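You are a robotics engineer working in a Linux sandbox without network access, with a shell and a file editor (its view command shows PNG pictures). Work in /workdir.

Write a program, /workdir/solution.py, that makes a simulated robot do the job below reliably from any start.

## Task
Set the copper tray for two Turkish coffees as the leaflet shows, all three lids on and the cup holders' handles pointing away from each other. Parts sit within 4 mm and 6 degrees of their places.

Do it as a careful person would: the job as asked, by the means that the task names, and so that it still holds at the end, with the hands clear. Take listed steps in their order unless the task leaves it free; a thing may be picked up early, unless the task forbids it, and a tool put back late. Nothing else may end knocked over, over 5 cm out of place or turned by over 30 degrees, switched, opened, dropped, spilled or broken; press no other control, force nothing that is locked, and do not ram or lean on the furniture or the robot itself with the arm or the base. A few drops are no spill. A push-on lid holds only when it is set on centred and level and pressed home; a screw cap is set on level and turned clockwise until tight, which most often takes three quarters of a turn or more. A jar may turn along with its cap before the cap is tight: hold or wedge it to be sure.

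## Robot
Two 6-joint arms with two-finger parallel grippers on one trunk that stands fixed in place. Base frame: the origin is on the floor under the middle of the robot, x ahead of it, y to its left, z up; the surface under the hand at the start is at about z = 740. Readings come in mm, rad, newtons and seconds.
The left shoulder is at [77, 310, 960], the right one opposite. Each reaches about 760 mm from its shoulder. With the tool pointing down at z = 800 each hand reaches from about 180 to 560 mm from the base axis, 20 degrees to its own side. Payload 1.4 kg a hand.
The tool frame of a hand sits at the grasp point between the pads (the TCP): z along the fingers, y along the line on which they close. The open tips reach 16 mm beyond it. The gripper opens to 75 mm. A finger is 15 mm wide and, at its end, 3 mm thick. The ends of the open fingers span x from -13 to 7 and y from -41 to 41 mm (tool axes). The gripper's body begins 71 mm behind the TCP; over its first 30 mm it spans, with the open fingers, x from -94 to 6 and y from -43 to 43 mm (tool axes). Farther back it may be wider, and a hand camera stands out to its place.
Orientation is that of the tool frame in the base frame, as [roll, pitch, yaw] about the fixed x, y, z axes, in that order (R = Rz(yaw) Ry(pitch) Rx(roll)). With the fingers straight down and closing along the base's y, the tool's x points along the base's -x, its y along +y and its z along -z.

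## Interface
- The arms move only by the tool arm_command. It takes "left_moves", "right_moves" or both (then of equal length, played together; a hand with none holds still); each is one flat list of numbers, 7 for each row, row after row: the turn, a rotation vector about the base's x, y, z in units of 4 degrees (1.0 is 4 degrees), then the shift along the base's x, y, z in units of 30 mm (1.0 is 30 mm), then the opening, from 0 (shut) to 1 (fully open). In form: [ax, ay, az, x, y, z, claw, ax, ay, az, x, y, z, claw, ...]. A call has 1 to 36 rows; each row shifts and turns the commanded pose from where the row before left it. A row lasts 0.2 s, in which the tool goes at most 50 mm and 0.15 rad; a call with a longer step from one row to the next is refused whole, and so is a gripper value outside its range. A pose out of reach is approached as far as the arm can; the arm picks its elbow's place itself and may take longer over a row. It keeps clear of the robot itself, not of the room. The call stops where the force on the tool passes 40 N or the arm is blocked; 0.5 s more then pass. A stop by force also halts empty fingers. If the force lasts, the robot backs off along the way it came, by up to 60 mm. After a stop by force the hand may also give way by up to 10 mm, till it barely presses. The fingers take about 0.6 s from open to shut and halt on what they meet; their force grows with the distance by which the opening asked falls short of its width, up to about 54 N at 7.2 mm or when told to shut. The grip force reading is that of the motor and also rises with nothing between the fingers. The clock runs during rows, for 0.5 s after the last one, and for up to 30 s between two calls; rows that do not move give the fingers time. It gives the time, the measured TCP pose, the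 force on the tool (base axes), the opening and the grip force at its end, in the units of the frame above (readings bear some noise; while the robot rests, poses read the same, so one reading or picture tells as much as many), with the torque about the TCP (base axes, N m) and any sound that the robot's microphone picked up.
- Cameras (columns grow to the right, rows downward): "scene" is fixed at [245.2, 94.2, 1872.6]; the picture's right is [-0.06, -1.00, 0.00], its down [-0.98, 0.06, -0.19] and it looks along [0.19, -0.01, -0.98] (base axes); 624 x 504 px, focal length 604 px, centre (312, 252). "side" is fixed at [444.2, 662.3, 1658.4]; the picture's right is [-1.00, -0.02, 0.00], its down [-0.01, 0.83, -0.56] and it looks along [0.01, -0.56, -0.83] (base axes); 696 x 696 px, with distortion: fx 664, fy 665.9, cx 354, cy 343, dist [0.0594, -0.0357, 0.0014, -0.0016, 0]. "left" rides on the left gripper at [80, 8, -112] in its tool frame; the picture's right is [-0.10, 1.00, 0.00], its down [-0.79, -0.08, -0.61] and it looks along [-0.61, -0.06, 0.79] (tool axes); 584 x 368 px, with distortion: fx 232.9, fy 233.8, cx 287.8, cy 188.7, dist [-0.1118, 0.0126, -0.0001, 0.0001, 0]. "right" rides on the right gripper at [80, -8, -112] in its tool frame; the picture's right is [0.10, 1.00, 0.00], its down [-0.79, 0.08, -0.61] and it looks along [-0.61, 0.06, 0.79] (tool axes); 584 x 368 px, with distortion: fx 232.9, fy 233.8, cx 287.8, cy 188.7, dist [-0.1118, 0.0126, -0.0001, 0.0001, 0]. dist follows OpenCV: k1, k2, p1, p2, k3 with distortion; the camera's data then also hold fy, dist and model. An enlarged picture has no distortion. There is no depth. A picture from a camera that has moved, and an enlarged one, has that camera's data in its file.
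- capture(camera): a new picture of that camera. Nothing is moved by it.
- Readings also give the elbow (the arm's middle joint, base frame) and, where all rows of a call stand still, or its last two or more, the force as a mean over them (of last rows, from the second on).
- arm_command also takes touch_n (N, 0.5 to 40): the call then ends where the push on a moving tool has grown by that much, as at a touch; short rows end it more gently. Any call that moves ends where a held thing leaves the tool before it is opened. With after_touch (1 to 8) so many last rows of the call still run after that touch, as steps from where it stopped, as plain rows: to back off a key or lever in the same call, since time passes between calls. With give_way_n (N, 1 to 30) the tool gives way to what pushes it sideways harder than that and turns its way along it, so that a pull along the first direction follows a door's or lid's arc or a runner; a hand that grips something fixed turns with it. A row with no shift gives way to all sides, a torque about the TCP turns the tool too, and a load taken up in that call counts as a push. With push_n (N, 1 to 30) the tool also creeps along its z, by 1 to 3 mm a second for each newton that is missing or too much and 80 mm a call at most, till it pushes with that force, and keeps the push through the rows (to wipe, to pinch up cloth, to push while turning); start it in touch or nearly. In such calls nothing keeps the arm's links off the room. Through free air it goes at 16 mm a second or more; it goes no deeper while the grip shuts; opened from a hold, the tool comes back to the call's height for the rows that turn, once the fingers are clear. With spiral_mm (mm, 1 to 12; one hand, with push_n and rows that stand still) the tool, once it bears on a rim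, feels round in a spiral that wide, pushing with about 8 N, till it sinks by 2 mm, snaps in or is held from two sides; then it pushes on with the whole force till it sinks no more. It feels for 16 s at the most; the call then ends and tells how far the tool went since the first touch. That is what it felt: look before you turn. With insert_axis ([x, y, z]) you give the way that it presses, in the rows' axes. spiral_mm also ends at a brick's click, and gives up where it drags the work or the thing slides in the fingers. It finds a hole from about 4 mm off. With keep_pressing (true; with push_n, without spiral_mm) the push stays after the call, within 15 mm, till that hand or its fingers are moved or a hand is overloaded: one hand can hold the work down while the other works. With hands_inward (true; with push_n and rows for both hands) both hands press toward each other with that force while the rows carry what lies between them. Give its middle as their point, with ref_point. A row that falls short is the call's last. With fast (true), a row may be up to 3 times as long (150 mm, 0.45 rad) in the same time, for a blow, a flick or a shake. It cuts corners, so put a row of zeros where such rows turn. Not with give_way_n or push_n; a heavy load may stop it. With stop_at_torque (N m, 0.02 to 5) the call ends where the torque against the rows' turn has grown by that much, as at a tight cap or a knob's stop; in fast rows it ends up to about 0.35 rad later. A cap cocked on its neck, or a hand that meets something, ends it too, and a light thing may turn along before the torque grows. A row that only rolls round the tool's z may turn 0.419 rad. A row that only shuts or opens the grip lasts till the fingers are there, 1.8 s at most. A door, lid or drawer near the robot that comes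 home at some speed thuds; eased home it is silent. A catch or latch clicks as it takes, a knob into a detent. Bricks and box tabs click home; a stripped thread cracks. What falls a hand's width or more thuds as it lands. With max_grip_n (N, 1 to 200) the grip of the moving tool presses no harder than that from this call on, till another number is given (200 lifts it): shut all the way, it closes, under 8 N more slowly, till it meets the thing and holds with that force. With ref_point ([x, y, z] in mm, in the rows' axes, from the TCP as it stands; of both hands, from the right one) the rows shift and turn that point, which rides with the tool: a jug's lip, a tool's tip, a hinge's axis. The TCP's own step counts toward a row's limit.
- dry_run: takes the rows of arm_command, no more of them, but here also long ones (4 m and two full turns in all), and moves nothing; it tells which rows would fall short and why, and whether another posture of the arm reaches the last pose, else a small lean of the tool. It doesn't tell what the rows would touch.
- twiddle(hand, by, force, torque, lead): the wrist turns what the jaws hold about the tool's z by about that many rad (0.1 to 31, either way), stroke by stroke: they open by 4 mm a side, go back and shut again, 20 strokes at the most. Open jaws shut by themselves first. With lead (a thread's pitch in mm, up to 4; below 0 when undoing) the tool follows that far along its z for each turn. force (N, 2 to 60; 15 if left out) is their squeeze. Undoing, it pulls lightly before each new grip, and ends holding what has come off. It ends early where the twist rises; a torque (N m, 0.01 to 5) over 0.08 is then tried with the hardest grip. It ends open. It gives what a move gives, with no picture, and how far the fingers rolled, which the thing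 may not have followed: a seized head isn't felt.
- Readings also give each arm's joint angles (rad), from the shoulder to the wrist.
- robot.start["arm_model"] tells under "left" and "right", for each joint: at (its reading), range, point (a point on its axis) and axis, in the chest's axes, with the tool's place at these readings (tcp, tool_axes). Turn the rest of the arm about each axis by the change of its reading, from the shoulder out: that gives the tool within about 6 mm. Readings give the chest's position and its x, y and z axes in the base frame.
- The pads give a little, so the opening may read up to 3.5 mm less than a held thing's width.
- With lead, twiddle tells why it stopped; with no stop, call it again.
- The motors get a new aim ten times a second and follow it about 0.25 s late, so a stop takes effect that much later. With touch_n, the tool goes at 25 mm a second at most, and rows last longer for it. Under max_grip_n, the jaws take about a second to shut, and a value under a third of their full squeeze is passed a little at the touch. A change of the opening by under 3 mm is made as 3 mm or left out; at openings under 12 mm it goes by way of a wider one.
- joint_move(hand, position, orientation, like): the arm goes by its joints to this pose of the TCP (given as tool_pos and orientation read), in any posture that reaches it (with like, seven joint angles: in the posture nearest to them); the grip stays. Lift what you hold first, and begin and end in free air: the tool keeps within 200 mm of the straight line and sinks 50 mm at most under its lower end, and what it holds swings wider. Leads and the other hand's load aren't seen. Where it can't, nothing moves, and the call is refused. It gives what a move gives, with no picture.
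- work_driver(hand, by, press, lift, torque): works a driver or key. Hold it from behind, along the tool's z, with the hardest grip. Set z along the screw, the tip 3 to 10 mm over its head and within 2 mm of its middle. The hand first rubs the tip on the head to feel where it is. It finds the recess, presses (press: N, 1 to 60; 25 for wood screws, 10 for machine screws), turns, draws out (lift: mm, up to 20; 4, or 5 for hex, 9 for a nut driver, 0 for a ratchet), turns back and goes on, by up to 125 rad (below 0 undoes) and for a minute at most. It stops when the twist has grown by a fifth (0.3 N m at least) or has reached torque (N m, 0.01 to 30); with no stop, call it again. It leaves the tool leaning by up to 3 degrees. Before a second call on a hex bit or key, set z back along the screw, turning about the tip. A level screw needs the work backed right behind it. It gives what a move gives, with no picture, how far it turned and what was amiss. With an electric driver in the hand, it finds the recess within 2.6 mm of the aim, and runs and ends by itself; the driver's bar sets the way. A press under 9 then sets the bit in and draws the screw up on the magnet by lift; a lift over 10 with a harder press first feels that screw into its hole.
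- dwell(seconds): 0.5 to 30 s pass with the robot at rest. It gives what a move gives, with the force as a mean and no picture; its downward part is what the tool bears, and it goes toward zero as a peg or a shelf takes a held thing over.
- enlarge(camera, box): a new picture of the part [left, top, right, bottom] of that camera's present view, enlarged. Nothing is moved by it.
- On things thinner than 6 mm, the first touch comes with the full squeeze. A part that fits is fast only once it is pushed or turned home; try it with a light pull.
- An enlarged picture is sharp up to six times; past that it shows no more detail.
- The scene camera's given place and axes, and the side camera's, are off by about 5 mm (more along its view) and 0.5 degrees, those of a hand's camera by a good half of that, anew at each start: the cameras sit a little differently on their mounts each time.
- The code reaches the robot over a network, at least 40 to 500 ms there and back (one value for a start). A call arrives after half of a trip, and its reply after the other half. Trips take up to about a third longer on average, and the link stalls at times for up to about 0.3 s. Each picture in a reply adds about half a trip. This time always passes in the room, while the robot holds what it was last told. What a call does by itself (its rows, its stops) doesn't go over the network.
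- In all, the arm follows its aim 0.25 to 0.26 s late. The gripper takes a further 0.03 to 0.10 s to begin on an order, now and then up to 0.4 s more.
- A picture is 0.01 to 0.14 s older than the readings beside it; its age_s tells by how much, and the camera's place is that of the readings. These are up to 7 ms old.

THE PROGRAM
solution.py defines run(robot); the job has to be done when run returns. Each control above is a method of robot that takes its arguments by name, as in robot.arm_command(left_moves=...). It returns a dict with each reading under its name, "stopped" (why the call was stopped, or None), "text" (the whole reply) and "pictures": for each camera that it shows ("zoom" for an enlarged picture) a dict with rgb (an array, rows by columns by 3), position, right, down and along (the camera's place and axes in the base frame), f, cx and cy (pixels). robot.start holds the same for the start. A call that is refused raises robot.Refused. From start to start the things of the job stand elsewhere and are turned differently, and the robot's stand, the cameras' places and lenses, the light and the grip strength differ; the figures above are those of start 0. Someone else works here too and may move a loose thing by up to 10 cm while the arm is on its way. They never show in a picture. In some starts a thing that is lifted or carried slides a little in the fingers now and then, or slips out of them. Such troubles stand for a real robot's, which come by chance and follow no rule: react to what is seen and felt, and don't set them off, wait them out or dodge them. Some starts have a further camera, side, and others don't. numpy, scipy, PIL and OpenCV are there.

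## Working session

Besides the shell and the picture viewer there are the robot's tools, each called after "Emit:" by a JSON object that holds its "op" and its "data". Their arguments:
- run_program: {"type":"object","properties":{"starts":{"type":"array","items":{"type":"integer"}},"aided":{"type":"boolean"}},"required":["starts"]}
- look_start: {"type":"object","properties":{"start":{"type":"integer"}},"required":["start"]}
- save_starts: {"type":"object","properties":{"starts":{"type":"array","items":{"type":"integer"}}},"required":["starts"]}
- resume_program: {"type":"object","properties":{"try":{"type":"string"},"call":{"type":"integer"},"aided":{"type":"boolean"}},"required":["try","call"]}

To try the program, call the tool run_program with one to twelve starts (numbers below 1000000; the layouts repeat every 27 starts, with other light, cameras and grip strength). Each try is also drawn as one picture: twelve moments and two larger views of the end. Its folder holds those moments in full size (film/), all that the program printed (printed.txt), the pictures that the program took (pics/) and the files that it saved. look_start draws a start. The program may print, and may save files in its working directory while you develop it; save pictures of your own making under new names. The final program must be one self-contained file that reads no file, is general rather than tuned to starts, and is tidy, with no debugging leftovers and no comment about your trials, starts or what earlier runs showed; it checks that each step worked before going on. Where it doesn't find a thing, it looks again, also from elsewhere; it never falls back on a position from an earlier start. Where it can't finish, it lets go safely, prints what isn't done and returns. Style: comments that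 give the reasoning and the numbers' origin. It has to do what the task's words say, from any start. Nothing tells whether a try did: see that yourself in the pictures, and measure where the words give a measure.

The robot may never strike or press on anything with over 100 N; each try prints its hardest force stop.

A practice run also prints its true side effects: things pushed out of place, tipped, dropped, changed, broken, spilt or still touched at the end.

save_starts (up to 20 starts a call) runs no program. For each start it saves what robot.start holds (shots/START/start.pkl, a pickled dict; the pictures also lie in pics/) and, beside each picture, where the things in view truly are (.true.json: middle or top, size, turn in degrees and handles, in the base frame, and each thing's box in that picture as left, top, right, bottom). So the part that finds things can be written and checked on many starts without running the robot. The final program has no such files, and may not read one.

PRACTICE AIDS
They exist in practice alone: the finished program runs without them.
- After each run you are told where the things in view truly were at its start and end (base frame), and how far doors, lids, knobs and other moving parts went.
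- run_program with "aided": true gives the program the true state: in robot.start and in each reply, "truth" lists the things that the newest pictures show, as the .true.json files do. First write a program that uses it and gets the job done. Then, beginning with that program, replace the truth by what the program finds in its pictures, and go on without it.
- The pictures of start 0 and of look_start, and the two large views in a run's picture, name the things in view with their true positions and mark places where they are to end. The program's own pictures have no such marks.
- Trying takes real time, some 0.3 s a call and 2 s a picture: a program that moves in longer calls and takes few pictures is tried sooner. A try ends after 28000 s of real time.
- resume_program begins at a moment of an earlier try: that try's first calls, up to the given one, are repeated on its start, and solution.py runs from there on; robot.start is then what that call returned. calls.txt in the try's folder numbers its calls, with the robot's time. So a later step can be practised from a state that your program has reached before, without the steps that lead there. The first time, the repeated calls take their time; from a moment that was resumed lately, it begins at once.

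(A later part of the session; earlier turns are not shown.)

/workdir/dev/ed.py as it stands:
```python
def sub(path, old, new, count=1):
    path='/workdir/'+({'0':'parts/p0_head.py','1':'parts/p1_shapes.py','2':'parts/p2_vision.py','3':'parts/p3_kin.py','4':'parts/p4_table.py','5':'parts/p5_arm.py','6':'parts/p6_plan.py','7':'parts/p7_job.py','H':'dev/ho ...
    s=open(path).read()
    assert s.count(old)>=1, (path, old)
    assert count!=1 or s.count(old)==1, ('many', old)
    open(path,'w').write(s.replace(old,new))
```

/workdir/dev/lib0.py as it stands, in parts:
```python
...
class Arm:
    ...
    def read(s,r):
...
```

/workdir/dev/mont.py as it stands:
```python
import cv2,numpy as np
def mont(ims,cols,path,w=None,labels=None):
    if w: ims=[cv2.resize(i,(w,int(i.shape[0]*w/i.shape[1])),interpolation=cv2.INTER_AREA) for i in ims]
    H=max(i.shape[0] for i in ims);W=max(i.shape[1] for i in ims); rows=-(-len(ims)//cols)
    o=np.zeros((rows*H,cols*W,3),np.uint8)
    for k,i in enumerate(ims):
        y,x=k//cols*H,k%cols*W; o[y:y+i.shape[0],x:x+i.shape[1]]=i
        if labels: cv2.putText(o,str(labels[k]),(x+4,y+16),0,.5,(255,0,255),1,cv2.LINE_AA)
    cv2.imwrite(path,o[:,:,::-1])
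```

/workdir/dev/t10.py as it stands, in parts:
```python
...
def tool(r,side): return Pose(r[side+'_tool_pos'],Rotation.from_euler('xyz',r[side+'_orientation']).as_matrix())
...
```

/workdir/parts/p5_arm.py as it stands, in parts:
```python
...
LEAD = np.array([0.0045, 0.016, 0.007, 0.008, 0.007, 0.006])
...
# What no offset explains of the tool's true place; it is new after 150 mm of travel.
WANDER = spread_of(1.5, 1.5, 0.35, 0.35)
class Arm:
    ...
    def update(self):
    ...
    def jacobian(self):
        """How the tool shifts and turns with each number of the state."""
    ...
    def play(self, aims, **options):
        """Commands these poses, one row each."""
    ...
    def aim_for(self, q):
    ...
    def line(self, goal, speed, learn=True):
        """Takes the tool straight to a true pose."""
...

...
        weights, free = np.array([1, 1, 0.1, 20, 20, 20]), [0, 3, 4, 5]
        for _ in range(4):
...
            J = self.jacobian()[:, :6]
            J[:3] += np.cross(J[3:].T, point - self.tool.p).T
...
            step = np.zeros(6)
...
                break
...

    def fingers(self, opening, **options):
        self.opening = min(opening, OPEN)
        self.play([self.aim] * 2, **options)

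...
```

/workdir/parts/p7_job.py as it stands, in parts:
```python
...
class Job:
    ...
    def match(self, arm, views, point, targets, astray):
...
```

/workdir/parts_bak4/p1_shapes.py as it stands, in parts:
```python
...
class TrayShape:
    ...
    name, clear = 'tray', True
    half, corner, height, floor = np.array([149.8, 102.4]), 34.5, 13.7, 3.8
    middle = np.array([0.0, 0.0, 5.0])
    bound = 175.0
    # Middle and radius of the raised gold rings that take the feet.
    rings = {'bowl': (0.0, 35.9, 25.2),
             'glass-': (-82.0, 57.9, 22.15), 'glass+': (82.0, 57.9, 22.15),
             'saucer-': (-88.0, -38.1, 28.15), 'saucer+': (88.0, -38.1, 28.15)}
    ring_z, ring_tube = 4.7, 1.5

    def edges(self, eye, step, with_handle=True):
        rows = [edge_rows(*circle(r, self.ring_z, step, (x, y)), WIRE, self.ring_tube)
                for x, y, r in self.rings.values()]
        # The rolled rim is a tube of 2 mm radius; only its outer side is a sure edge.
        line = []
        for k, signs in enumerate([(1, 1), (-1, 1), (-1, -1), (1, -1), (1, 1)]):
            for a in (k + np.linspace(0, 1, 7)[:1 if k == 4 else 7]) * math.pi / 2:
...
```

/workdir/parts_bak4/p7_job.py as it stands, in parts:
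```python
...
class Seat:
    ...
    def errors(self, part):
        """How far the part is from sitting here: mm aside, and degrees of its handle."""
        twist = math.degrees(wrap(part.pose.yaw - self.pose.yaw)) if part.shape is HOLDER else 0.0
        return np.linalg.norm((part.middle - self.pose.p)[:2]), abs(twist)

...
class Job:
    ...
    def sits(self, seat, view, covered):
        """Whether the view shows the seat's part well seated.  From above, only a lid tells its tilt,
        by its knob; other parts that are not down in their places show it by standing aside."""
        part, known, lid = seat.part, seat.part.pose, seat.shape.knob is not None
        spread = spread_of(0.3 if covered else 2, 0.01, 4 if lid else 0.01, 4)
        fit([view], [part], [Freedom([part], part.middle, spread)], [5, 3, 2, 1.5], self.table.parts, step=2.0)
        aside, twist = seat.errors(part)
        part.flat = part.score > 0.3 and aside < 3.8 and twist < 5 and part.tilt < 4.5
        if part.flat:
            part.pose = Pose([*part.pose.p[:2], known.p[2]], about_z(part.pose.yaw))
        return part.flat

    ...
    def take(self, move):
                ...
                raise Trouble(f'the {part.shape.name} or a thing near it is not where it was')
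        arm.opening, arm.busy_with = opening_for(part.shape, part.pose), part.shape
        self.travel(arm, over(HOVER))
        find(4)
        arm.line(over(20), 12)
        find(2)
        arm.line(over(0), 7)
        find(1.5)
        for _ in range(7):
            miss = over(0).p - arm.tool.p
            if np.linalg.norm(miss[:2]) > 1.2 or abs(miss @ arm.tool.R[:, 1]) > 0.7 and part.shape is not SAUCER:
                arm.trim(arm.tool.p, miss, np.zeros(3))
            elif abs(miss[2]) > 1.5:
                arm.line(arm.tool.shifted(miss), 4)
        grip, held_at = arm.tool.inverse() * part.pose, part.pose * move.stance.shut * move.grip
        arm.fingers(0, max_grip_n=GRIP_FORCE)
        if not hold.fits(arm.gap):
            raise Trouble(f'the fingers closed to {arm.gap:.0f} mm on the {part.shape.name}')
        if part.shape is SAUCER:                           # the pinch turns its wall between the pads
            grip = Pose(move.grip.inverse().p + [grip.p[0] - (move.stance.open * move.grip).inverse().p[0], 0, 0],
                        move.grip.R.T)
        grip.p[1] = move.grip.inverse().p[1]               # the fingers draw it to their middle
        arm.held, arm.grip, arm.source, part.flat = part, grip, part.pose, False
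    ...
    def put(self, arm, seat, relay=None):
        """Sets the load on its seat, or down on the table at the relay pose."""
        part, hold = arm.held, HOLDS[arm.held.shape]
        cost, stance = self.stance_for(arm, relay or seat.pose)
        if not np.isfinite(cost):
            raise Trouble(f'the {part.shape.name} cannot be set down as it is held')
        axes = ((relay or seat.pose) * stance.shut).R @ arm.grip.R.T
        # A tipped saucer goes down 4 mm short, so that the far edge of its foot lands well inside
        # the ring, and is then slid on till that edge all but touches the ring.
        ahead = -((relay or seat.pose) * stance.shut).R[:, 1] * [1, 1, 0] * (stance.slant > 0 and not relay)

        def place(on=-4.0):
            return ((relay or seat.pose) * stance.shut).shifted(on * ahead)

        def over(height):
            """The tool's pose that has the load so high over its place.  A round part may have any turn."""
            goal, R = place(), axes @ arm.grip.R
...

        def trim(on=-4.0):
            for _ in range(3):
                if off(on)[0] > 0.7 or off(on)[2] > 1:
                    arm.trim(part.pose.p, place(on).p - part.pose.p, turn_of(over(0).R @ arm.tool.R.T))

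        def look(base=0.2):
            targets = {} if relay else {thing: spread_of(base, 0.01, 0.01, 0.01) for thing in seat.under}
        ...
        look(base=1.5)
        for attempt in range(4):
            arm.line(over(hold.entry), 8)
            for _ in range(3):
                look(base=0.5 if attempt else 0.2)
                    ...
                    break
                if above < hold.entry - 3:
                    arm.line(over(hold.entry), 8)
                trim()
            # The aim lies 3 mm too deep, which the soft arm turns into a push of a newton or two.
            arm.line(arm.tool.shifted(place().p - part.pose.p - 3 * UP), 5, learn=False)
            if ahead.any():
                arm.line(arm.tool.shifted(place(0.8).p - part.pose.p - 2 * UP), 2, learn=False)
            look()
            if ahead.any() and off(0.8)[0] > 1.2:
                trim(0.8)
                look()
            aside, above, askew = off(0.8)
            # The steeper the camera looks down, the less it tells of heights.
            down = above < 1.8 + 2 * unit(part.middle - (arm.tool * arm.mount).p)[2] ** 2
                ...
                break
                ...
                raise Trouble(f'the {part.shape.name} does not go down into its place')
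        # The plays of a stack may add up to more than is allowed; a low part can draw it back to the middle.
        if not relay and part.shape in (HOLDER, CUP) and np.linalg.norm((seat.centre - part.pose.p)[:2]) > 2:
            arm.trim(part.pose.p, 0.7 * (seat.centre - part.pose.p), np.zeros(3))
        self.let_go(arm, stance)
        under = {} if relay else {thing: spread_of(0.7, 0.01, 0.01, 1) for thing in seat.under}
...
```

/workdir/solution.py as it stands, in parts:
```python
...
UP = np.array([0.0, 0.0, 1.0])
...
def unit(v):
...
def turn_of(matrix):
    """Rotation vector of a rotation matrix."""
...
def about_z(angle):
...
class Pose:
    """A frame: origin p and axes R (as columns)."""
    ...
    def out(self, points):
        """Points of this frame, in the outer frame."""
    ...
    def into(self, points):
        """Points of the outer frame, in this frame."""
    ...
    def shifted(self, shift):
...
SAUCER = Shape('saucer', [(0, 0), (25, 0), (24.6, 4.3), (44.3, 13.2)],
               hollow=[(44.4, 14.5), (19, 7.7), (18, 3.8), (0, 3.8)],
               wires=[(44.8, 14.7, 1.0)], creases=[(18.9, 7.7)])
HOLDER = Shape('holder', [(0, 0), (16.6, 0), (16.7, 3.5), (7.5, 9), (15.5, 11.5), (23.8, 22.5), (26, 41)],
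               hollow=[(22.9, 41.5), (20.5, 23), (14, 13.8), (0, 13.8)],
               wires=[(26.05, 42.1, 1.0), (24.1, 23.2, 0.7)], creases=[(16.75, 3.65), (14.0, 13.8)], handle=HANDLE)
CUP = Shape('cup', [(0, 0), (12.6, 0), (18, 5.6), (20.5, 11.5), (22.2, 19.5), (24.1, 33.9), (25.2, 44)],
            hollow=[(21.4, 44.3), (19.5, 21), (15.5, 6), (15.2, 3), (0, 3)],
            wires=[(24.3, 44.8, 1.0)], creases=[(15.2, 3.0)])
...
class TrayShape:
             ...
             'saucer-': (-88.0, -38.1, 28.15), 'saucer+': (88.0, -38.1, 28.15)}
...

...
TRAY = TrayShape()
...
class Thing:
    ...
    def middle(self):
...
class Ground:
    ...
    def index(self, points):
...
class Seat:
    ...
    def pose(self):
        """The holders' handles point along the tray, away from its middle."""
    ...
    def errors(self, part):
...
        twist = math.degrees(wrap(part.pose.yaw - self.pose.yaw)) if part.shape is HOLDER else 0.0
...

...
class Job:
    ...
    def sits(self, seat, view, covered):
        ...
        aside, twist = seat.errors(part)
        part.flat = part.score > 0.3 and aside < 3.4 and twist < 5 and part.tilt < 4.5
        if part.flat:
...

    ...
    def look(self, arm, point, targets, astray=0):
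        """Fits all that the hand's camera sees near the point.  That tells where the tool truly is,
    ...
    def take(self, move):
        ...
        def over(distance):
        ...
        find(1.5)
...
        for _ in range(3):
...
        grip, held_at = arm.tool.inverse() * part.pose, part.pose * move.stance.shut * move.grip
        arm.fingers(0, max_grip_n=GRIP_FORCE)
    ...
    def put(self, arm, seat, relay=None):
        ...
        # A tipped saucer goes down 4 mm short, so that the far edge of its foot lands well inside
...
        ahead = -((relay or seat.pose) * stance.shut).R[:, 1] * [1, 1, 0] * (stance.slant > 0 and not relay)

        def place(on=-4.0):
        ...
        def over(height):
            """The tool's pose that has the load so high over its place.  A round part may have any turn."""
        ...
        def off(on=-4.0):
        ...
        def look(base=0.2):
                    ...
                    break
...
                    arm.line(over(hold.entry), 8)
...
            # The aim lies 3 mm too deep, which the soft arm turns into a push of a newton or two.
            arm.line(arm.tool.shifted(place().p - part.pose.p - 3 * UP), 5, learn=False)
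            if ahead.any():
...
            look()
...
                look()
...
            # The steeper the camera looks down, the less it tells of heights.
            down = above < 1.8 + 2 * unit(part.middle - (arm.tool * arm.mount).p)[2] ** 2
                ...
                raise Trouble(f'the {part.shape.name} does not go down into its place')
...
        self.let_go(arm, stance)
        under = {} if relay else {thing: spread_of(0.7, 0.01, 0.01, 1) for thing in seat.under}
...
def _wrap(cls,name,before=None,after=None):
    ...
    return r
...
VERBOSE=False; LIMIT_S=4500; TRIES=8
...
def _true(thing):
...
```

```bash
cd /workdir/dev; grep -c "SWING" ../parts/p5_arm.py; cat > e5.py <<'EOF'
from ed import sub
s=open('/workdir/parts/p5_arm.py').read()
a=s.index('    def trim(self'); b=s.index('    def fingers(self')
s=s[:a]+'''    def trim(self, point, goal, R=None):
        """Brings a point that rides with the tool level to a goal a few mm away, and the tool about
        to the axes R.  Shoulder and elbow stay: they stick and then jump by 3 mm.  The other joints'
        aims swing round their goals less and less, which leaves them there whatever their friction."""
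        own, R, short = self.tool.into(point), self.tool.R if R is None else R, np.zeros(6)
        weights, free = np.array([1, 1, 0.1, 20, 20, 20]), [0, 3, 4, 5]
        for _ in range(4):
            point = self.tool.out(own)
            miss = np.r_[(goal - point)[:2], 0, turn_of(R @ self.tool.R.T)] * weights
            J = self.jacobian()[:, :6]
            J[:3] += np.cross(J[3:].T, point - self.tool.p).T
            J *= weights[:, None]
            step = np.zeros(6)
            step[free] = np.linalg.lstsq(J[:, free], miss * min(1, 6 / (np.linalg.norm(miss) + 1e-9)), rcond=None)[0]
            step *= np.abs(step) * np.linalg.norm(J, axis=0) > 0.3
            if np.linalg.norm(J @ step) < 0.6:
                break
            q, self.heading = self.q + step, np.zeros(6)
            self.play([self.aim_for(q + short + share * LEAD * np.sign(step)) for share in SWING])
            short = (short + 0.4 * (q - self.q)) * (step != 0)         # a load holds a joint back

'''+s[b:]
open('/workdir/parts/p5_arm.py','w').write(s)
sub(5,'''# What no offset''','''SWING = (1.2, 1.2, -1.0, -1.0, 0.8, 0.8, -0.6, -0.6, 0.4, 0.0)       # shares of that lead, row by row
# What no offset''')
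sub(7,'''        for _ in range(7):
            miss = over(0).p - arm.tool.p
            if np.linalg.norm(miss[:2]) > 1.2 or abs(miss @ arm.tool.R[:, 1]) > 0.7 and part.shape is not SAUCER:
                arm.trim(arm.tool.p, miss, np.zeros(3))
            elif abs(miss[2]) > 1.5:
                arm.line(arm.tool.shifted(miss), 4)
''','''        arm.trim(arm.tool.p, over(0).p)
        for _ in range(3):
            if abs(over(0).p[2] - arm.tool.p[2]) > 1.5:
                arm.line(Pose(over(0).p, arm.tool.R), 4)
                arm.trim(arm.tool.p, over(0).p)
''')
sub(7,'''        def trim(on=-4.0):
            for _ in range(3):
                if off(on)[0] > 0.7 or off(on)[2] > 1:
                    arm.trim(part.pose.p, place(on).p - part.pose.p, turn_of(over(0).R @ arm.tool.R.T))

''','')
sub(7,'''                if above < hold.entry - 3:
                    arm.line(over(hold.entry), 8)
                trim()
''','''                if above < hold.entry - 3 or askew > 1.5 or aside > 4:
                    arm.line(over(hold.entry), 8)
                arm.trim(part.pose.p, place().p, over(0).R)
''')
sub(7,'''                arm.line(arm.tool.shifted(place(0.8).p - part.pose.p - 2 * UP), 2, learn=False)
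            look()
            if ahead.any() and off(0.8)[0] > 1.2:
                trim(0.8)
                look()
            aside, above, askew = off(0.8)
''','''                arm.line(arm.tool.shifted(place(0).p - part.pose.p - 2 * UP), 2, learn=False)
            look()
            if ahead.any() and off(0)[0] > 1.2:
                arm.trim(part.pose.p, place(0).p)
                look()
            aside, above, askew = off(0)
''')
sub(7,'''        # the ring, and is then slid on till that edge all but touches the ring.''','''        # the ring, and is then slid on to its place.''')
sub(7,'''        # The plays of a stack may add up to more than is allowed; a low part can draw it back to the middle.
        if not relay and part.shape in (HOLDER, CUP) and np.linalg.norm((seat.centre - part.pose.p)[:2]) > 2:
            arm.trim(part.pose.p, 0.7 * (seat.centre - part.pose.p), np.zeros(3))
''','''        # The plays of a stack may add up to more than is allowed, so each part draws it back to the middle.
        for _ in range(3 if down and not relay and seat.below else 0):
            if np.linalg.norm((seat.centre - part.pose.p)[:2]) > 1.2:
                arm.trim(part.pose.p, seat.centre)
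                look(base=1.0)
''')
sub(7,'''        """How far the part is from sitting here: mm aside, and degrees of its handle."""
''','''        """How far the part is from sitting here: mm aside of its base or of the ring, and degrees of its handle."""
''')
sub(7,'''        return np.linalg.norm((part.middle - self.pose.p)[:2]), abs(twist)''',
'''        return max(np.linalg.norm((part.middle - p)[:2]) for p in (self.pose.p, self.centre)), abs(twist)''')
sub(7,'part.flat = part.score > 0.3 and aside < 3.8 and twist < 5','part.flat = part.score > 0.3 and aside < 3.4 and twist < 5')
sub(1,'ring_z, ring_tube = 4.7, 1.5','ring_z, ring_tube = 4.2, 1.5')
sub('H',"""_wrap(Arm,'trim',None,lambda s,r,p,shift,angle:print('   trim',shift,np.degrees(angle)))""",
"""_wrap(Arm,'trim',lambda s,p,*a:_last.update(own=s.tool.into(p),tc=_calls[0]),lambda s,r,p,goal,*a:print('   trim',goal-p,'->',goal-s.tool.out(_last['own']),_calls[0]-_last['tc']))
def _scene_cmp(s,*a):
    T=s.robot.capture(camera='scene').get('truth')
    if not T: return
    _last['truth']=T; tp,tt=_true(s.table.tray); tr=Pose([*tp[:2],740],about_z(math.radians(tt['yaw'])))
    for seat in s.seats:
        if seat.part and not any(o.below is seat and o.part for o in s.seats):
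            p,t=_true(seat.part); r=TRAY.rings[seat.ring][:2]
            if t: print('   TOP',seat.shape.name,seat.ring,'est',s.table.tray.pose.into(seat.part.middle)[:2]-r,'true',tr.into(p)[:2]-r,'view',s.table.tray.pose.R.T@unit(p-s.scene.pose.p))
_wrap(Job,'inspect',None,_scene_cmp)""")
EOF
python e5.py; python build.py dev; python -c "import ast;ast.parse(open('/workdir/solution.py').read())"
```

```text
0
2122 lines
```

Emit:
{"op": "run_program", "data": {"starts": [56,71,58,60,62,67], "aided": true}}

```text
start 56: the program ran to its end; ended at 912 s after 698 calls; force stops 0; side effects: none; picture: runs/035_start56/film.png
truly, at the start (base frame, mm): copper coffee tray middle [465.0, 99.0, 747.0], turned -173.0 degrees; metal saucer middle [457.0, 310.0, 756.0], turned -90.0 degrees; cup holder middle [457.0, 433.0, 769.0], turned -37.0 degrees; porcelain cup middle [550.0, 300.0, 770.0], turned -90.0 degrees; small cup lid middle [570.0, 451.0, 770.0], turned 7.0 degrees; small water glass middle [675.0, 408.0, 784.0], turned 74.0 degrees; metal saucer middle [410.0, -197.0, 756.0], turned 17.0 degrees; cup holder middle [420.0, -303.0, 769.0], turned -88.0 degrees; porcelain cup middle [520.0, -190.0, 770.0], turned -84.0 degrees; small cup lid middle [543.0, -325.0, 770.0], turned 131.0 degrees; small water glass middle [624.0, -290.0, 784.0], turned -84.0 degrees; footed sweet bowl middle [625.0, 331.0, 770.0], turned -165.0 degrees; large sweet lid middle [597.0, -204.0, 776.0], turned 17.0 degrees; cup board middle [545.0, 355.0, 744.0], turned -90.0 degrees; sweets board middle [521.0, -245.0, 744.0], turned -84.0 degrees
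truly, at the end (base frame, mm): copper coffee tray middle [465.0, 99.0, 747.0], turned -173.0 degrees; metal saucer middle [546.0, 148.0, 752.0], turned -134.0 degrees; cup holder middle [556.0, 150.0, 769.0], turned 9.0 degrees; porcelain cup middle [547.0, 147.0, 784.0], turned -98.0 degrees; small cup lid middle [547.0, 146.0, 823.0], turned -116.0 degrees; small water glass middle [553.0, 53.0, 780.0], turned -3.0 degrees; metal saucer middle [374.0, 126.0, 752.0], turned 133.0 degrees; cup holder middle [366.0, 125.0, 769.0], turned -173.0 degrees; porcelain cup middle [374.0, 126.0, 784.0], turned -28.0 degrees; small cup lid middle [374.0, 126.0, 823.0], turned -142.0 degrees; small water glass middle [391.0, 33.0, 780.0], turned -91.0 degrees; footed sweet bowl middle [468.0, 64.0, 766.0], turned 107.0 degrees; large sweet lid middle [469.0, 64.0, 810.0], turned 60.0 degrees
Trouble: the right arm was stopped: stopped in row 6 (right hand): the held thing left the tool; the commanded pose is now the measured one
Done: the tray is set.
real time 1239.1935985088348

start 71: the program ran to its end; ended at 815 s after 580 calls; force stops 0; side effects: none; picture: runs/035_start71/film.png
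truly, at the start (base frame, mm): copper coffee tray middle [505.0, -35.0, 747.0], turned -90.0 degrees; metal saucer middle [414.0, 195.0, 756.0], turned -62.0 degrees; cup holder middle [416.0, 402.0, 761.0], turned 92.0 degrees; porcelain cup middle [558.0, 216.0, 770.0], turned 172.0 degrees; small cup lid middle [569.0, 348.0, 770.0], turned -15.0 degrees; small water glass middle [645.0, 351.0, 784.0], turned -111.0 degrees; metal saucer middle [411.0, -263.0, 756.0], turned -73.0 degrees; cup holder middle [380.0, -410.0, 763.0], turned 132.0 degrees; porcelain cup middle [550.0, -270.0, 770.0], turned -90.0 degrees; small cup lid middle [515.0, -448.0, 768.0], turned 96.0 degrees; small water glass middle [666.0, -385.0, 784.0], turned -37.0 degrees; footed sweet bowl middle [643.0, 205.0, 770.0], turned -90.0 degrees; large sweet lid middle [643.0, -275.0, 776.0], turned -90.0 degrees; sweets board middle [545.0, -325.0, 744.0], turned -90.0 degrees; cup board middle [545.0, 255.0, 744.0], turned -90.0 degrees; teal t-shirt middle [666.0, 511.0, 771.0], its own corners (two of the hem, then the upper outer ends) [[700.0, 483.0, 742.0], [642.0, 494.0, 741.0], [580.0, 479.0, 741.0], [714.0, 548.0, 741.0]], the middle of its top edge [609.0, 526.0, 762.0], 20% lying open
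truly, at the end (base frame, mm): copper coffee tray middle [505.0, -35.0, 747.0], turned -90.0 degrees; metal saucer middle [467.0, 54.0, 752.0], turned -88.0 degrees; cup holder middle [466.0, 64.0, 769.0], turned 90.0 degrees; porcelain cup middle [467.0, 54.0, 784.0], turned -25.0 degrees; small cup lid middle [467.0, 53.0, 823.0], turned -56.0 degrees; small water glass middle [563.0, 47.0, 780.0], turned 173.0 degrees; metal saucer middle [466.0, -123.0, 752.0], turned -77.0 degrees; cup holder middle [466.0, -132.0, 769.0], turned -90.0 degrees; porcelain cup middle [467.0, -122.0, 784.0], turned -65.0 degrees; small cup lid middle [468.0, -123.0, 823.0], turned 123.0 degrees; small water glass middle [563.0, -118.0, 780.0], turned -72.0 degrees; footed sweet bowl middle [542.0, -36.0, 766.0], turned -114.0 degrees; large sweet lid middle [543.0, -36.0, 810.0], turned -99.0 degrees
Done: the tray is set.
real time 1109.7302525043488

start 58: the program ran to its end; ended at 1058 s after 627 calls; force stops 0; side effects: none; picture: runs/035_start58/film.png
truly, at the start (base frame, mm): copper coffee tray middle [505.0, 165.0, 747.0], turned -90.0 degrees; metal saucer middle [437.0, 395.0, 756.0], turned -161.0 degrees; cup holder middle [330.0, 521.0, 761.0], turned 171.0 degrees; porcelain cup middle [552.0, 363.0, 770.0], turned -28.0 degrees; small cup lid middle [486.0, 537.0, 770.0], turned -55.0 degrees; small water glass middle [663.0, 464.0, 784.0], turned -64.0 degrees; metal saucer middle [453.0, -45.0, 756.0], turned 89.0 degrees; cup holder middle [417.0, -191.0, 769.0], turned 91.0 degrees; porcelain cup middle [550.0, -70.0, 770.0], turned -90.0 degrees; small cup lid middle [558.0, -232.0, 770.0], turned 149.0 degrees; small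 water glass middle [660.0, -193.0, 784.0], turned -6.0 degrees; footed sweet bowl middle [637.0, 377.0, 770.0], turned 96.0 degrees; large sweet lid middle [643.0, -75.0, 776.0], turned -90.0 degrees; cup board middle [545.0, 455.0, 744.0], turned -90.0 degrees
truly, at the end (base frame, mm): copper coffee tray middle [505.0, 165.0, 747.0], turned -90.0 degrees; metal saucer middle [468.0, 76.0, 752.0], turned 146.0 degrees; cup holder middle [468.0, 262.0, 769.0], turned 89.0 degrees; porcelain cup middle [467.0, 253.0, 784.0], turned 113.0 degrees; small cup lid middle [467.0, 252.0, 823.0], turned -95.0 degrees; small water glass middle [563.0, 248.0, 780.0], turned -113.0 degrees; metal saucer middle [468.0, 254.0, 752.0], turned 127.0 degrees; cup holder middle [469.0, 67.0, 769.0], turned -89.0 degrees; porcelain cup middle [470.0, 77.0, 784.0], turned -85.0 degrees; small cup lid middle [470.0, 77.0, 823.0], turned -165.0 degrees; small water glass middle [564.0, 84.0, 780.0], turned -15.0 degrees; footed sweet bowl middle [540.0, 164.0, 766.0], turned 7.0 degrees; large sweet lid middle [539.0, 164.0, 810.0], turned -46.0 degrees
Done: the tray is set.
real time 1267.7755961418152

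start 60: the program ran to its end; ended at 959 s after 684 calls; force stops 0; side effects: none; picture: runs/035_start60/film.png
truly, at the start (base frame, mm): copper coffee tray middle [505.0, 65.0, 747.0], turned -90.0 degrees; metal saucer middle [432.0, 282.0, 756.0], turned 89.0 degrees; cup holder middle [312.0, 413.0, 761.0], turned 33.0 degrees; porcelain cup middle [530.0, 264.0, 770.0], turned 41.0 degrees; small cup lid middle [512.0, 462.0, 770.0], turned -69.0 degrees; small water glass middle [621.0, 390.0, 784.0], turned 146.0 degrees; metal saucer middle [382.0, -151.0, 753.0], turned -5.0 degrees; cup holder middle [396.0, -281.0, 769.0], turned 86.0 degrees; porcelain cup middle [545.0, -163.0, 770.0], turned -91.0 degrees; small cup lid middle [542.0, -299.0, 770.0], turned 113.0 degrees; small water glass middle [668.0, -323.0, 784.0], turned -153.0 degrees; footed sweet bowl middle [643.0, 305.0, 770.0], turned -90.0 degrees; large sweet lid middle [631.0, -194.0, 776.0], turned -117.0 degrees; cup board middle [545.0, 355.0, 744.0], turned -90.0 degrees; sweets board middle [539.0, -218.0, 744.0], turned -91.0 degrees
truly, at the end (base frame, mm): copper coffee tray middle [505.0, 65.0, 747.0], turned -90.0 degrees; metal saucer middle [467.0, -24.0, 752.0], turned 90.0 degrees; cup holder middle [467.0, 163.0, 769.0], turned 89.0 degrees; porcelain cup middle [467.0, 154.0, 784.0], turned -148.0 degrees; small cup lid middle [468.0, 154.0, 823.0], turned 61.0 degrees; small water glass middle [563.0, 146.0, 780.0], turned 22.0 degrees; metal saucer middle [468.0, 154.0, 752.0], turned -68.0 degrees; cup holder middle [468.0, -33.0, 769.0], turned -91.0 degrees; porcelain cup middle [468.0, -23.0, 784.0], turned -77.0 degrees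; small cup lid middle [467.0, -24.0, 823.0], turned -2.0 degrees; small water glass middle [564.0, -16.0, 780.0], turned 172.0 degrees; footed sweet bowl middle [541.0, 66.0, 766.0], turned -178.0 degrees; large sweet lid middle [541.0, 66.0, 810.0], turned 163.0 degrees
Done: the tray is set.
real time 1309.3034174442291

start 62: the program ran to its end; ended at 841 s after 595 calls; force stops 0; side effects: none; picture: runs/035_start62/film.png
truly, at the start (base frame, mm): copper coffee tray middle [505.0, 65.0, 747.0], turned -90.0 degrees; metal saucer middle [453.0, 295.0, 756.0], turned -90.0 degrees; cup holder middle [348.0, 479.0, 761.0], turned 104.0 degrees; porcelain cup middle [546.0, 285.0, 770.0], turned -90.0 degrees; small cup lid middle [568.0, 395.0, 770.0], turned -170.0 degrees; small water glass middle [469.0, 444.0, 784.0], turned 103.0 degrees; metal saucer middle [388.0, -150.0, 753.0], turned 180.0 degrees; cup holder middle [388.0, -341.0, 761.0], turned -10.0 degrees; porcelain cup middle [550.0, -170.0, 770.0], turned -90.0 degrees; small cup lid middle [511.0, -278.0, 770.0], turned -27.0 degrees; small water glass middle [681.0, -299.0, 784.0], turned -134.0 degrees; footed sweet bowl middle [627.0, 306.0, 770.0], turned -21.0 degrees; large sweet lid middle [626.0, -133.0, 776.0], turned -170.0 degrees; sweets board middle [545.0, -225.0, 744.0], turned -90.0 degrees; cup board middle [541.0, 340.0, 744.0], turned -90.0 degrees
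truly, at the end (base frame, mm): copper coffee tray middle [505.0, 65.0, 747.0], turned -90.0 degrees; metal saucer middle [467.0, -25.0, 752.0], turned -120.0 degrees; cup holder middle [468.0, 162.0, 769.0], turned 89.0 degrees; porcelain cup middle [467.0, 152.0, 784.0], turned 39.0 degrees; small cup lid middle [466.0, 152.0, 823.0], turned -56.0 degrees; small water glass middle [564.0, 146.0, 780.0], turned -71.0 degrees; metal saucer middle [468.0, 153.0, 752.0], turned 123.0 degrees; cup holder middle [468.0, -33.0, 769.0], turned -91.0 degrees; porcelain cup middle [468.0, -24.0, 784.0], turned -70.0 degrees; small cup lid middle [467.0, -24.0, 823.0], turned -141.0 degrees; small water glass middle [564.0, -17.0, 780.0], turned -144.0 degrees; footed sweet bowl middle [540.0, 65.0, 766.0], turned -110.0 degrees; large sweet lid middle [540.0, 65.0, 810.0], turned 179.0 degrees
Done: the tray is set.
real time 1133.2884545326233

start 67: the program ran to its end; ended at 922 s after 658 calls; force stops 0; side effects: none; picture: runs/035_start67/film.png
truly, at the start (base frame, mm): copper coffee tray middle [442.0, -49.0, 747.0], turned 180.0 degrees; metal saucer middle [438.0, 149.0, 756.0], turned 75.0 degrees; cup holder middle [413.0, 352.0, 769.0], turned -90.0 degrees; porcelain cup middle [554.0, 214.0, 770.0], turned -33.0 degrees; small cup lid middle [545.0, 300.0, 770.0], turned -93.0 degrees; small water glass middle [615.0, 347.0, 784.0], turned 68.0 degrees; metal saucer middle [405.0, -249.0, 756.0], turned 37.0 degrees; cup holder middle [318.0, -429.0, 761.0], turned -107.0 degrees; porcelain cup middle [642.0, -160.0, 762.0], turned -162.0 degrees; small cup lid middle [524.0, -390.0, 770.0], turned -91.0 degrees; small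 water glass middle [612.0, -419.0, 784.0], turned 19.0 degrees; footed sweet bowl middle [632.0, 191.0, 770.0], turned -93.0 degrees; large sweet lid middle [655.0, -312.0, 776.0], turned 67.0 degrees; sweets board middle [520.0, -335.0, 744.0], turned -91.0 degrees; cup board middle [537.0, 246.0, 744.0], turned -93.0 degrees; teal t-shirt middle [666.0, 511.0, 771.0], its own corners (two of the hem, then the upper outer ends) [[700.0, 483.0, 742.0], [642.0, 494.0, 741.0], [580.0, 479.0, 741.0], [714.0, 548.0, 741.0]], the middle of its top edge [609.0, 526.0, 762.0], 20% lying open
truly, at the end (base frame, mm): copper coffee tray middle [442.0, -49.0, 747.0], turned 180.0 degrees; metal saucer middle [356.0, -11.0, 752.0], turned 92.0 degrees; cup holder middle [346.0, -10.0, 769.0], turned 179.0 degrees; porcelain cup middle [355.0, -12.0, 784.0], turned 145.0 degrees; small cup lid middle [530.0, -12.0, 823.0], turned -94.0 degrees; small water glass middle [362.0, -107.0, 780.0], turned -57.0 degrees; metal saucer middle [530.0, -12.0, 752.0], turned 53.0 degrees; cup holder middle [540.0, -13.0, 769.0], turned -2.0 degrees; porcelain cup middle [531.0, -13.0, 784.0], turned -166.0 degrees; small cup lid middle [355.0, -11.0, 823.0], turned 134.0 degrees; small water glass middle [525.0, -107.0, 780.0], turned 18.0 degrees; footed sweet bowl middle [443.0, -85.0, 766.0], turned -163.0 degrees; large sweet lid middle [443.0, -85.0, 810.0], turned -115.0 degrees
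Trouble: the bowl lid or a thing near it is not where it was
Done: the tray is set.
real time 1283.3824183940887
```

```bash
cd /workdir/dev; python t47.py 035 | cut -c1-120; grep -H "UNSEAT\|REJECT\|HANDLE\|^SEEK" ../runs/035*/log.txt | cut -c9-140; cat > t51.py <<'EOF'
from core import *
import re
D={}
for f in sorted(sum((glob.glob(f'/workdir/runs/{a}*/log.txt') for a in sys.argv[1:]),[])):
    last={}
    for l in open(f):
        m=re.match(r'   TOP (.*) (\S+) est \[(.*?)\] true \[(.*?)\] view \[(.*?)\]',l)
        if m: last[m.group(1),m.group(2)]=[np.array(m.group(k).split(),float) for k in (3,4,5)]
    for (n,r),v in last.items(): D.setdefault(n,[]).append(np.r_[v[0],v[1],v[2]])
for n,v in D.items():
    v=np.array(v); d=v[:,:2]-v[:,2:4]; u=unit(v[:,4:6]); t=np.linalg.norm(v[:,2:4],axis=1)
    print(n,len(v),'true mean %.1f max %.1f'%(t.mean(),t.max()),'est max %.1f'%np.linalg.norm(v[:,:2],axis=1).max(),'err rms',np.sqrt((d**2).mean(0)),'along %.2f'%(d*u).sum(1).mean())
EOF
python t51.py 035
```

```text
('bowl', 'free') 6 along -0.29+-0.51 across -0.39+-0.26 z -0.07+-0.05 slope 1.09 true along 0.07 fit [-1.25  1.07]
('bowl', 'held') 6 along 0.64+-0.30 across -0.34+-0.26 z -0.37+-0.32 slope 1.36 true along 0.05 fit [-0.71  1.61]
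('bowl lid', 'free') 6 along -0.13+-0.85 across 0.05+-0.38 z 0.63+-0.05 slope 1.38 true along -0.05 fit [ 0.7  -1.09]
('bowl lid', 'held') 6 along 0.45+-1.08 across -0.07+-0.48 z 0.02+-0.61 slope 1.75 true along -0.31 fit [ 0.35 -0.17]
('cup', 'free') 12 along 0.46+-0.88 across -0.20+-0.78 z 0.32+-0.28 slope 0.55 true along -0.12 fit [-1.23  1.13]
('cup', 'held') 12 along -0.16+-0.93 across -0.08+-0.83 z 0.25+-0.54 slope 0.65 true along -0.08 fit [-1.14  0.59]
('cup lid', 'free') 12 along 0.15+-0.65 across -0.32+-0.68 z 0.60+-0.00 slope 0.67 true along 0.60 fit [-0.57  0.54]
('cup lid', 'held') 12 along -0.47+-0.81 across -0.38+-0.47 z 1.03+-1.29 slope 0.81 true along 0.20 fit [-0.33 -0.2 ]
('glass', 'free') 12 along -0.42+-0.50 across -0.15+-0.40 z 0.14+-0.05 slope 1.25 true along 0.20 fit [-0.18 -0.19]
('glass', 'held') 12 along 0.29+-0.51 across -0.04+-0.43 z -0.30+-0.40 slope 1.48 true along 0.07 fit [ 0.3  -0.15]
('holder', 'free') 12 along 0.22+-1.01 across -0.06+-0.79 z 0.17+-0.04 slope 0.46 true along 0.02 fit [ 0.72 -0.11]
('holder', 'held') 12 along -0.01+-1.11 across 0.04+-0.78 z 0.58+-0.69 slope 0.57 true along 0.08 fit [-0.5   0.27]
('saucer', 'free') 12 along 1.03+-0.77 across -0.18+-0.55 z -0.33+-0.04 slope 1.72 true along 0.66 fit [-0.68  2.2 ]
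('saucer', 'held') 12 along 0.18+-1.09 across -0.21+-0.62 z 0.10+-0.57 slope 1.94 true along 2.81 fit [-0.77  1.68]
035_start56/log.txt:SEEK glass True 0.50->0.61 [ 6.1 -4.8 -0.3] [ -8.2 -12.4   0.2]
035_start56/log.txt:SEEK glass True 0.52->0.76 [-9.3  5.4 -7.5] [ 6.6 12.1  0.2]
035_start56/log.txt:PUT c273 saucer REJECT [3.5 1.8 0. ] tilt 0.0 score 0.67 yaw 0.0
035_start60/log.txt:PUT c108 bowl lid REJECT [-0.8  0.6 -0.6] tilt 3.2 score 0.82 yaw 0.0
035_start67/log.txt:SEEK bowl lid False 0.11->0.22 [-23.   -9.5   2.1] [-2.2  5.8 -1.2]
bowl 6 true mean 0.7 max 1.5 est max 1.9 err rms [0.76 0.62] along -0.05
bowl lid 6 true mean 1.4 max 2.3 est max 2.2 err rms [0.71 0.37] along -0.41
glass 12 true mean 1.2 max 2.0 est max 1.9 err rms [0.97 0.75] along -0.47
saucer 12 true mean 1.4 max 2.0 est max 2.2 err rms [1.03 0.75] along 0.10
holder 12 true mean 1.2 max 2.4 est max 2.1 err rms [1.22 0.79] along 0.37
cup 12 true mean 1.5 max 2.8 est max 2.8 err rms [1.22 0.8 ] along 0.29
cup lid 12 true mean 1.2 max 3.1 est max 2.0 err rms [1.1 0.7] along 0.25
```

```bash
cd /workdir/runs; for f in $(grep -l "left the tool" */log.txt); do echo $f; grep -v "^      =" $f | grep -B60 -A14 "left the tool" | grep "CHOOSE\|Trouble\|SURVEY\|SEEK\|PUT" | awk '/SURVEY/{n=split($0,a,";"); s=""; for(i=1;i<=n;i++) if (a[i]~/ T[0-9]/||i==n) s=s a[i]; print "SURVEY" s; next}{print}' | cut -c1-210 | tail -6; done
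```

```text
029_start0/log.txt
CHOOSE c538 t779 cup lid [ 544.3 -258.4  770.7] right cost 0.1 lean 7 saucer+ None
PUT c613 cup lid ok [-2.2  0.   0. ] tilt 0.0 score 0.81 yaw 0.0
CHOOSE c613 t906 cup lid [587.2 452.1 770.7] left cost 0.5 lean 15 saucer- None
Trouble: the left arm was stopped: stopped in row 6 (left hand): the held thing left the tool; the commanded pose is now the measured one
SURVEY cup lid[591, 415, 771] 0.75/0.89 MISSING []
CHOOSE c650 t961 cup lid [590.8 415.4 770.7] left cost 0.4 lean 15 saucer- None
032_start1/log.txt
CHOOSE c147 t256 bowl lid [623.3 -93.4 776.7] right cost 1.5 lean 34 bowl None
Trouble: the bowl lid or a thing near it is not where it was
SURVEY holder[416, 497, 766] 0.69/0.77 T73 bowl lid[670, -47, 772] 0.86/0.79 MISSING []
Trouble: no grasp takes the bowl lid to its place
SURVEY holder[416, 497, 766] 0.69/0.77 T73 bowl lid[670, -47, 772] 0.85/0.75 MISSING []
Trouble: no grasp takes the bowl lid to its place
033_start1/log.txt
CHOOSE c405 t781 holder [ 416.7 -291.8  765.7] right cost 0.1 lean 8 saucer- None
PUT c445 holder ok [ 0.7  0.6 -0. ] tilt 0.0 score 0.66 yaw -1.4
CHOOSE c445 t858 holder [416.1 497.4 766.4] left cost 12.9 lean 28 saucer+ (array([320.2, 400.6, 756.3]), array([-0. , -1. ,  0.3]))
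Trouble: the left arm was stopped: stopped in row 6 (left hand): the held thing left the tool; the commanded pose is now the measured one
SURVEY holder[325, 409, 762] 0.70/0.66 MISSING []
CHOOSE c487 t941 holder [325.  409.2 761.5] left cost 1.0 lean 30 saucer+ None
035_start56/log.txt
CHOOSE c371 t626 holder [457.2 453.8 768.1] left cost 0.2 lean 13 saucer- None
PUT c414 holder ok [-0.2 -1.   0. ] tilt 0.0 score 0.64 yaw 0.3
CHOOSE c414 t694 holder [ 428.5 -291.4  769.6] right cost 0.4 lean 15 saucer+ None
Trouble: the right arm was stopped: stopped in row 6 (right hand): the held thing left the tool; the commanded pose is now the measured one
SURVEY cup lid[582, 468, 767] 0.74/0.79 T1 holder[431, -288, 770] 0.77/0.74 MISSING []
CHOOSE c450 t739 holder [ 430.6 -288.5  769.6] right cost 0.4 lean 15 saucer+ None
```

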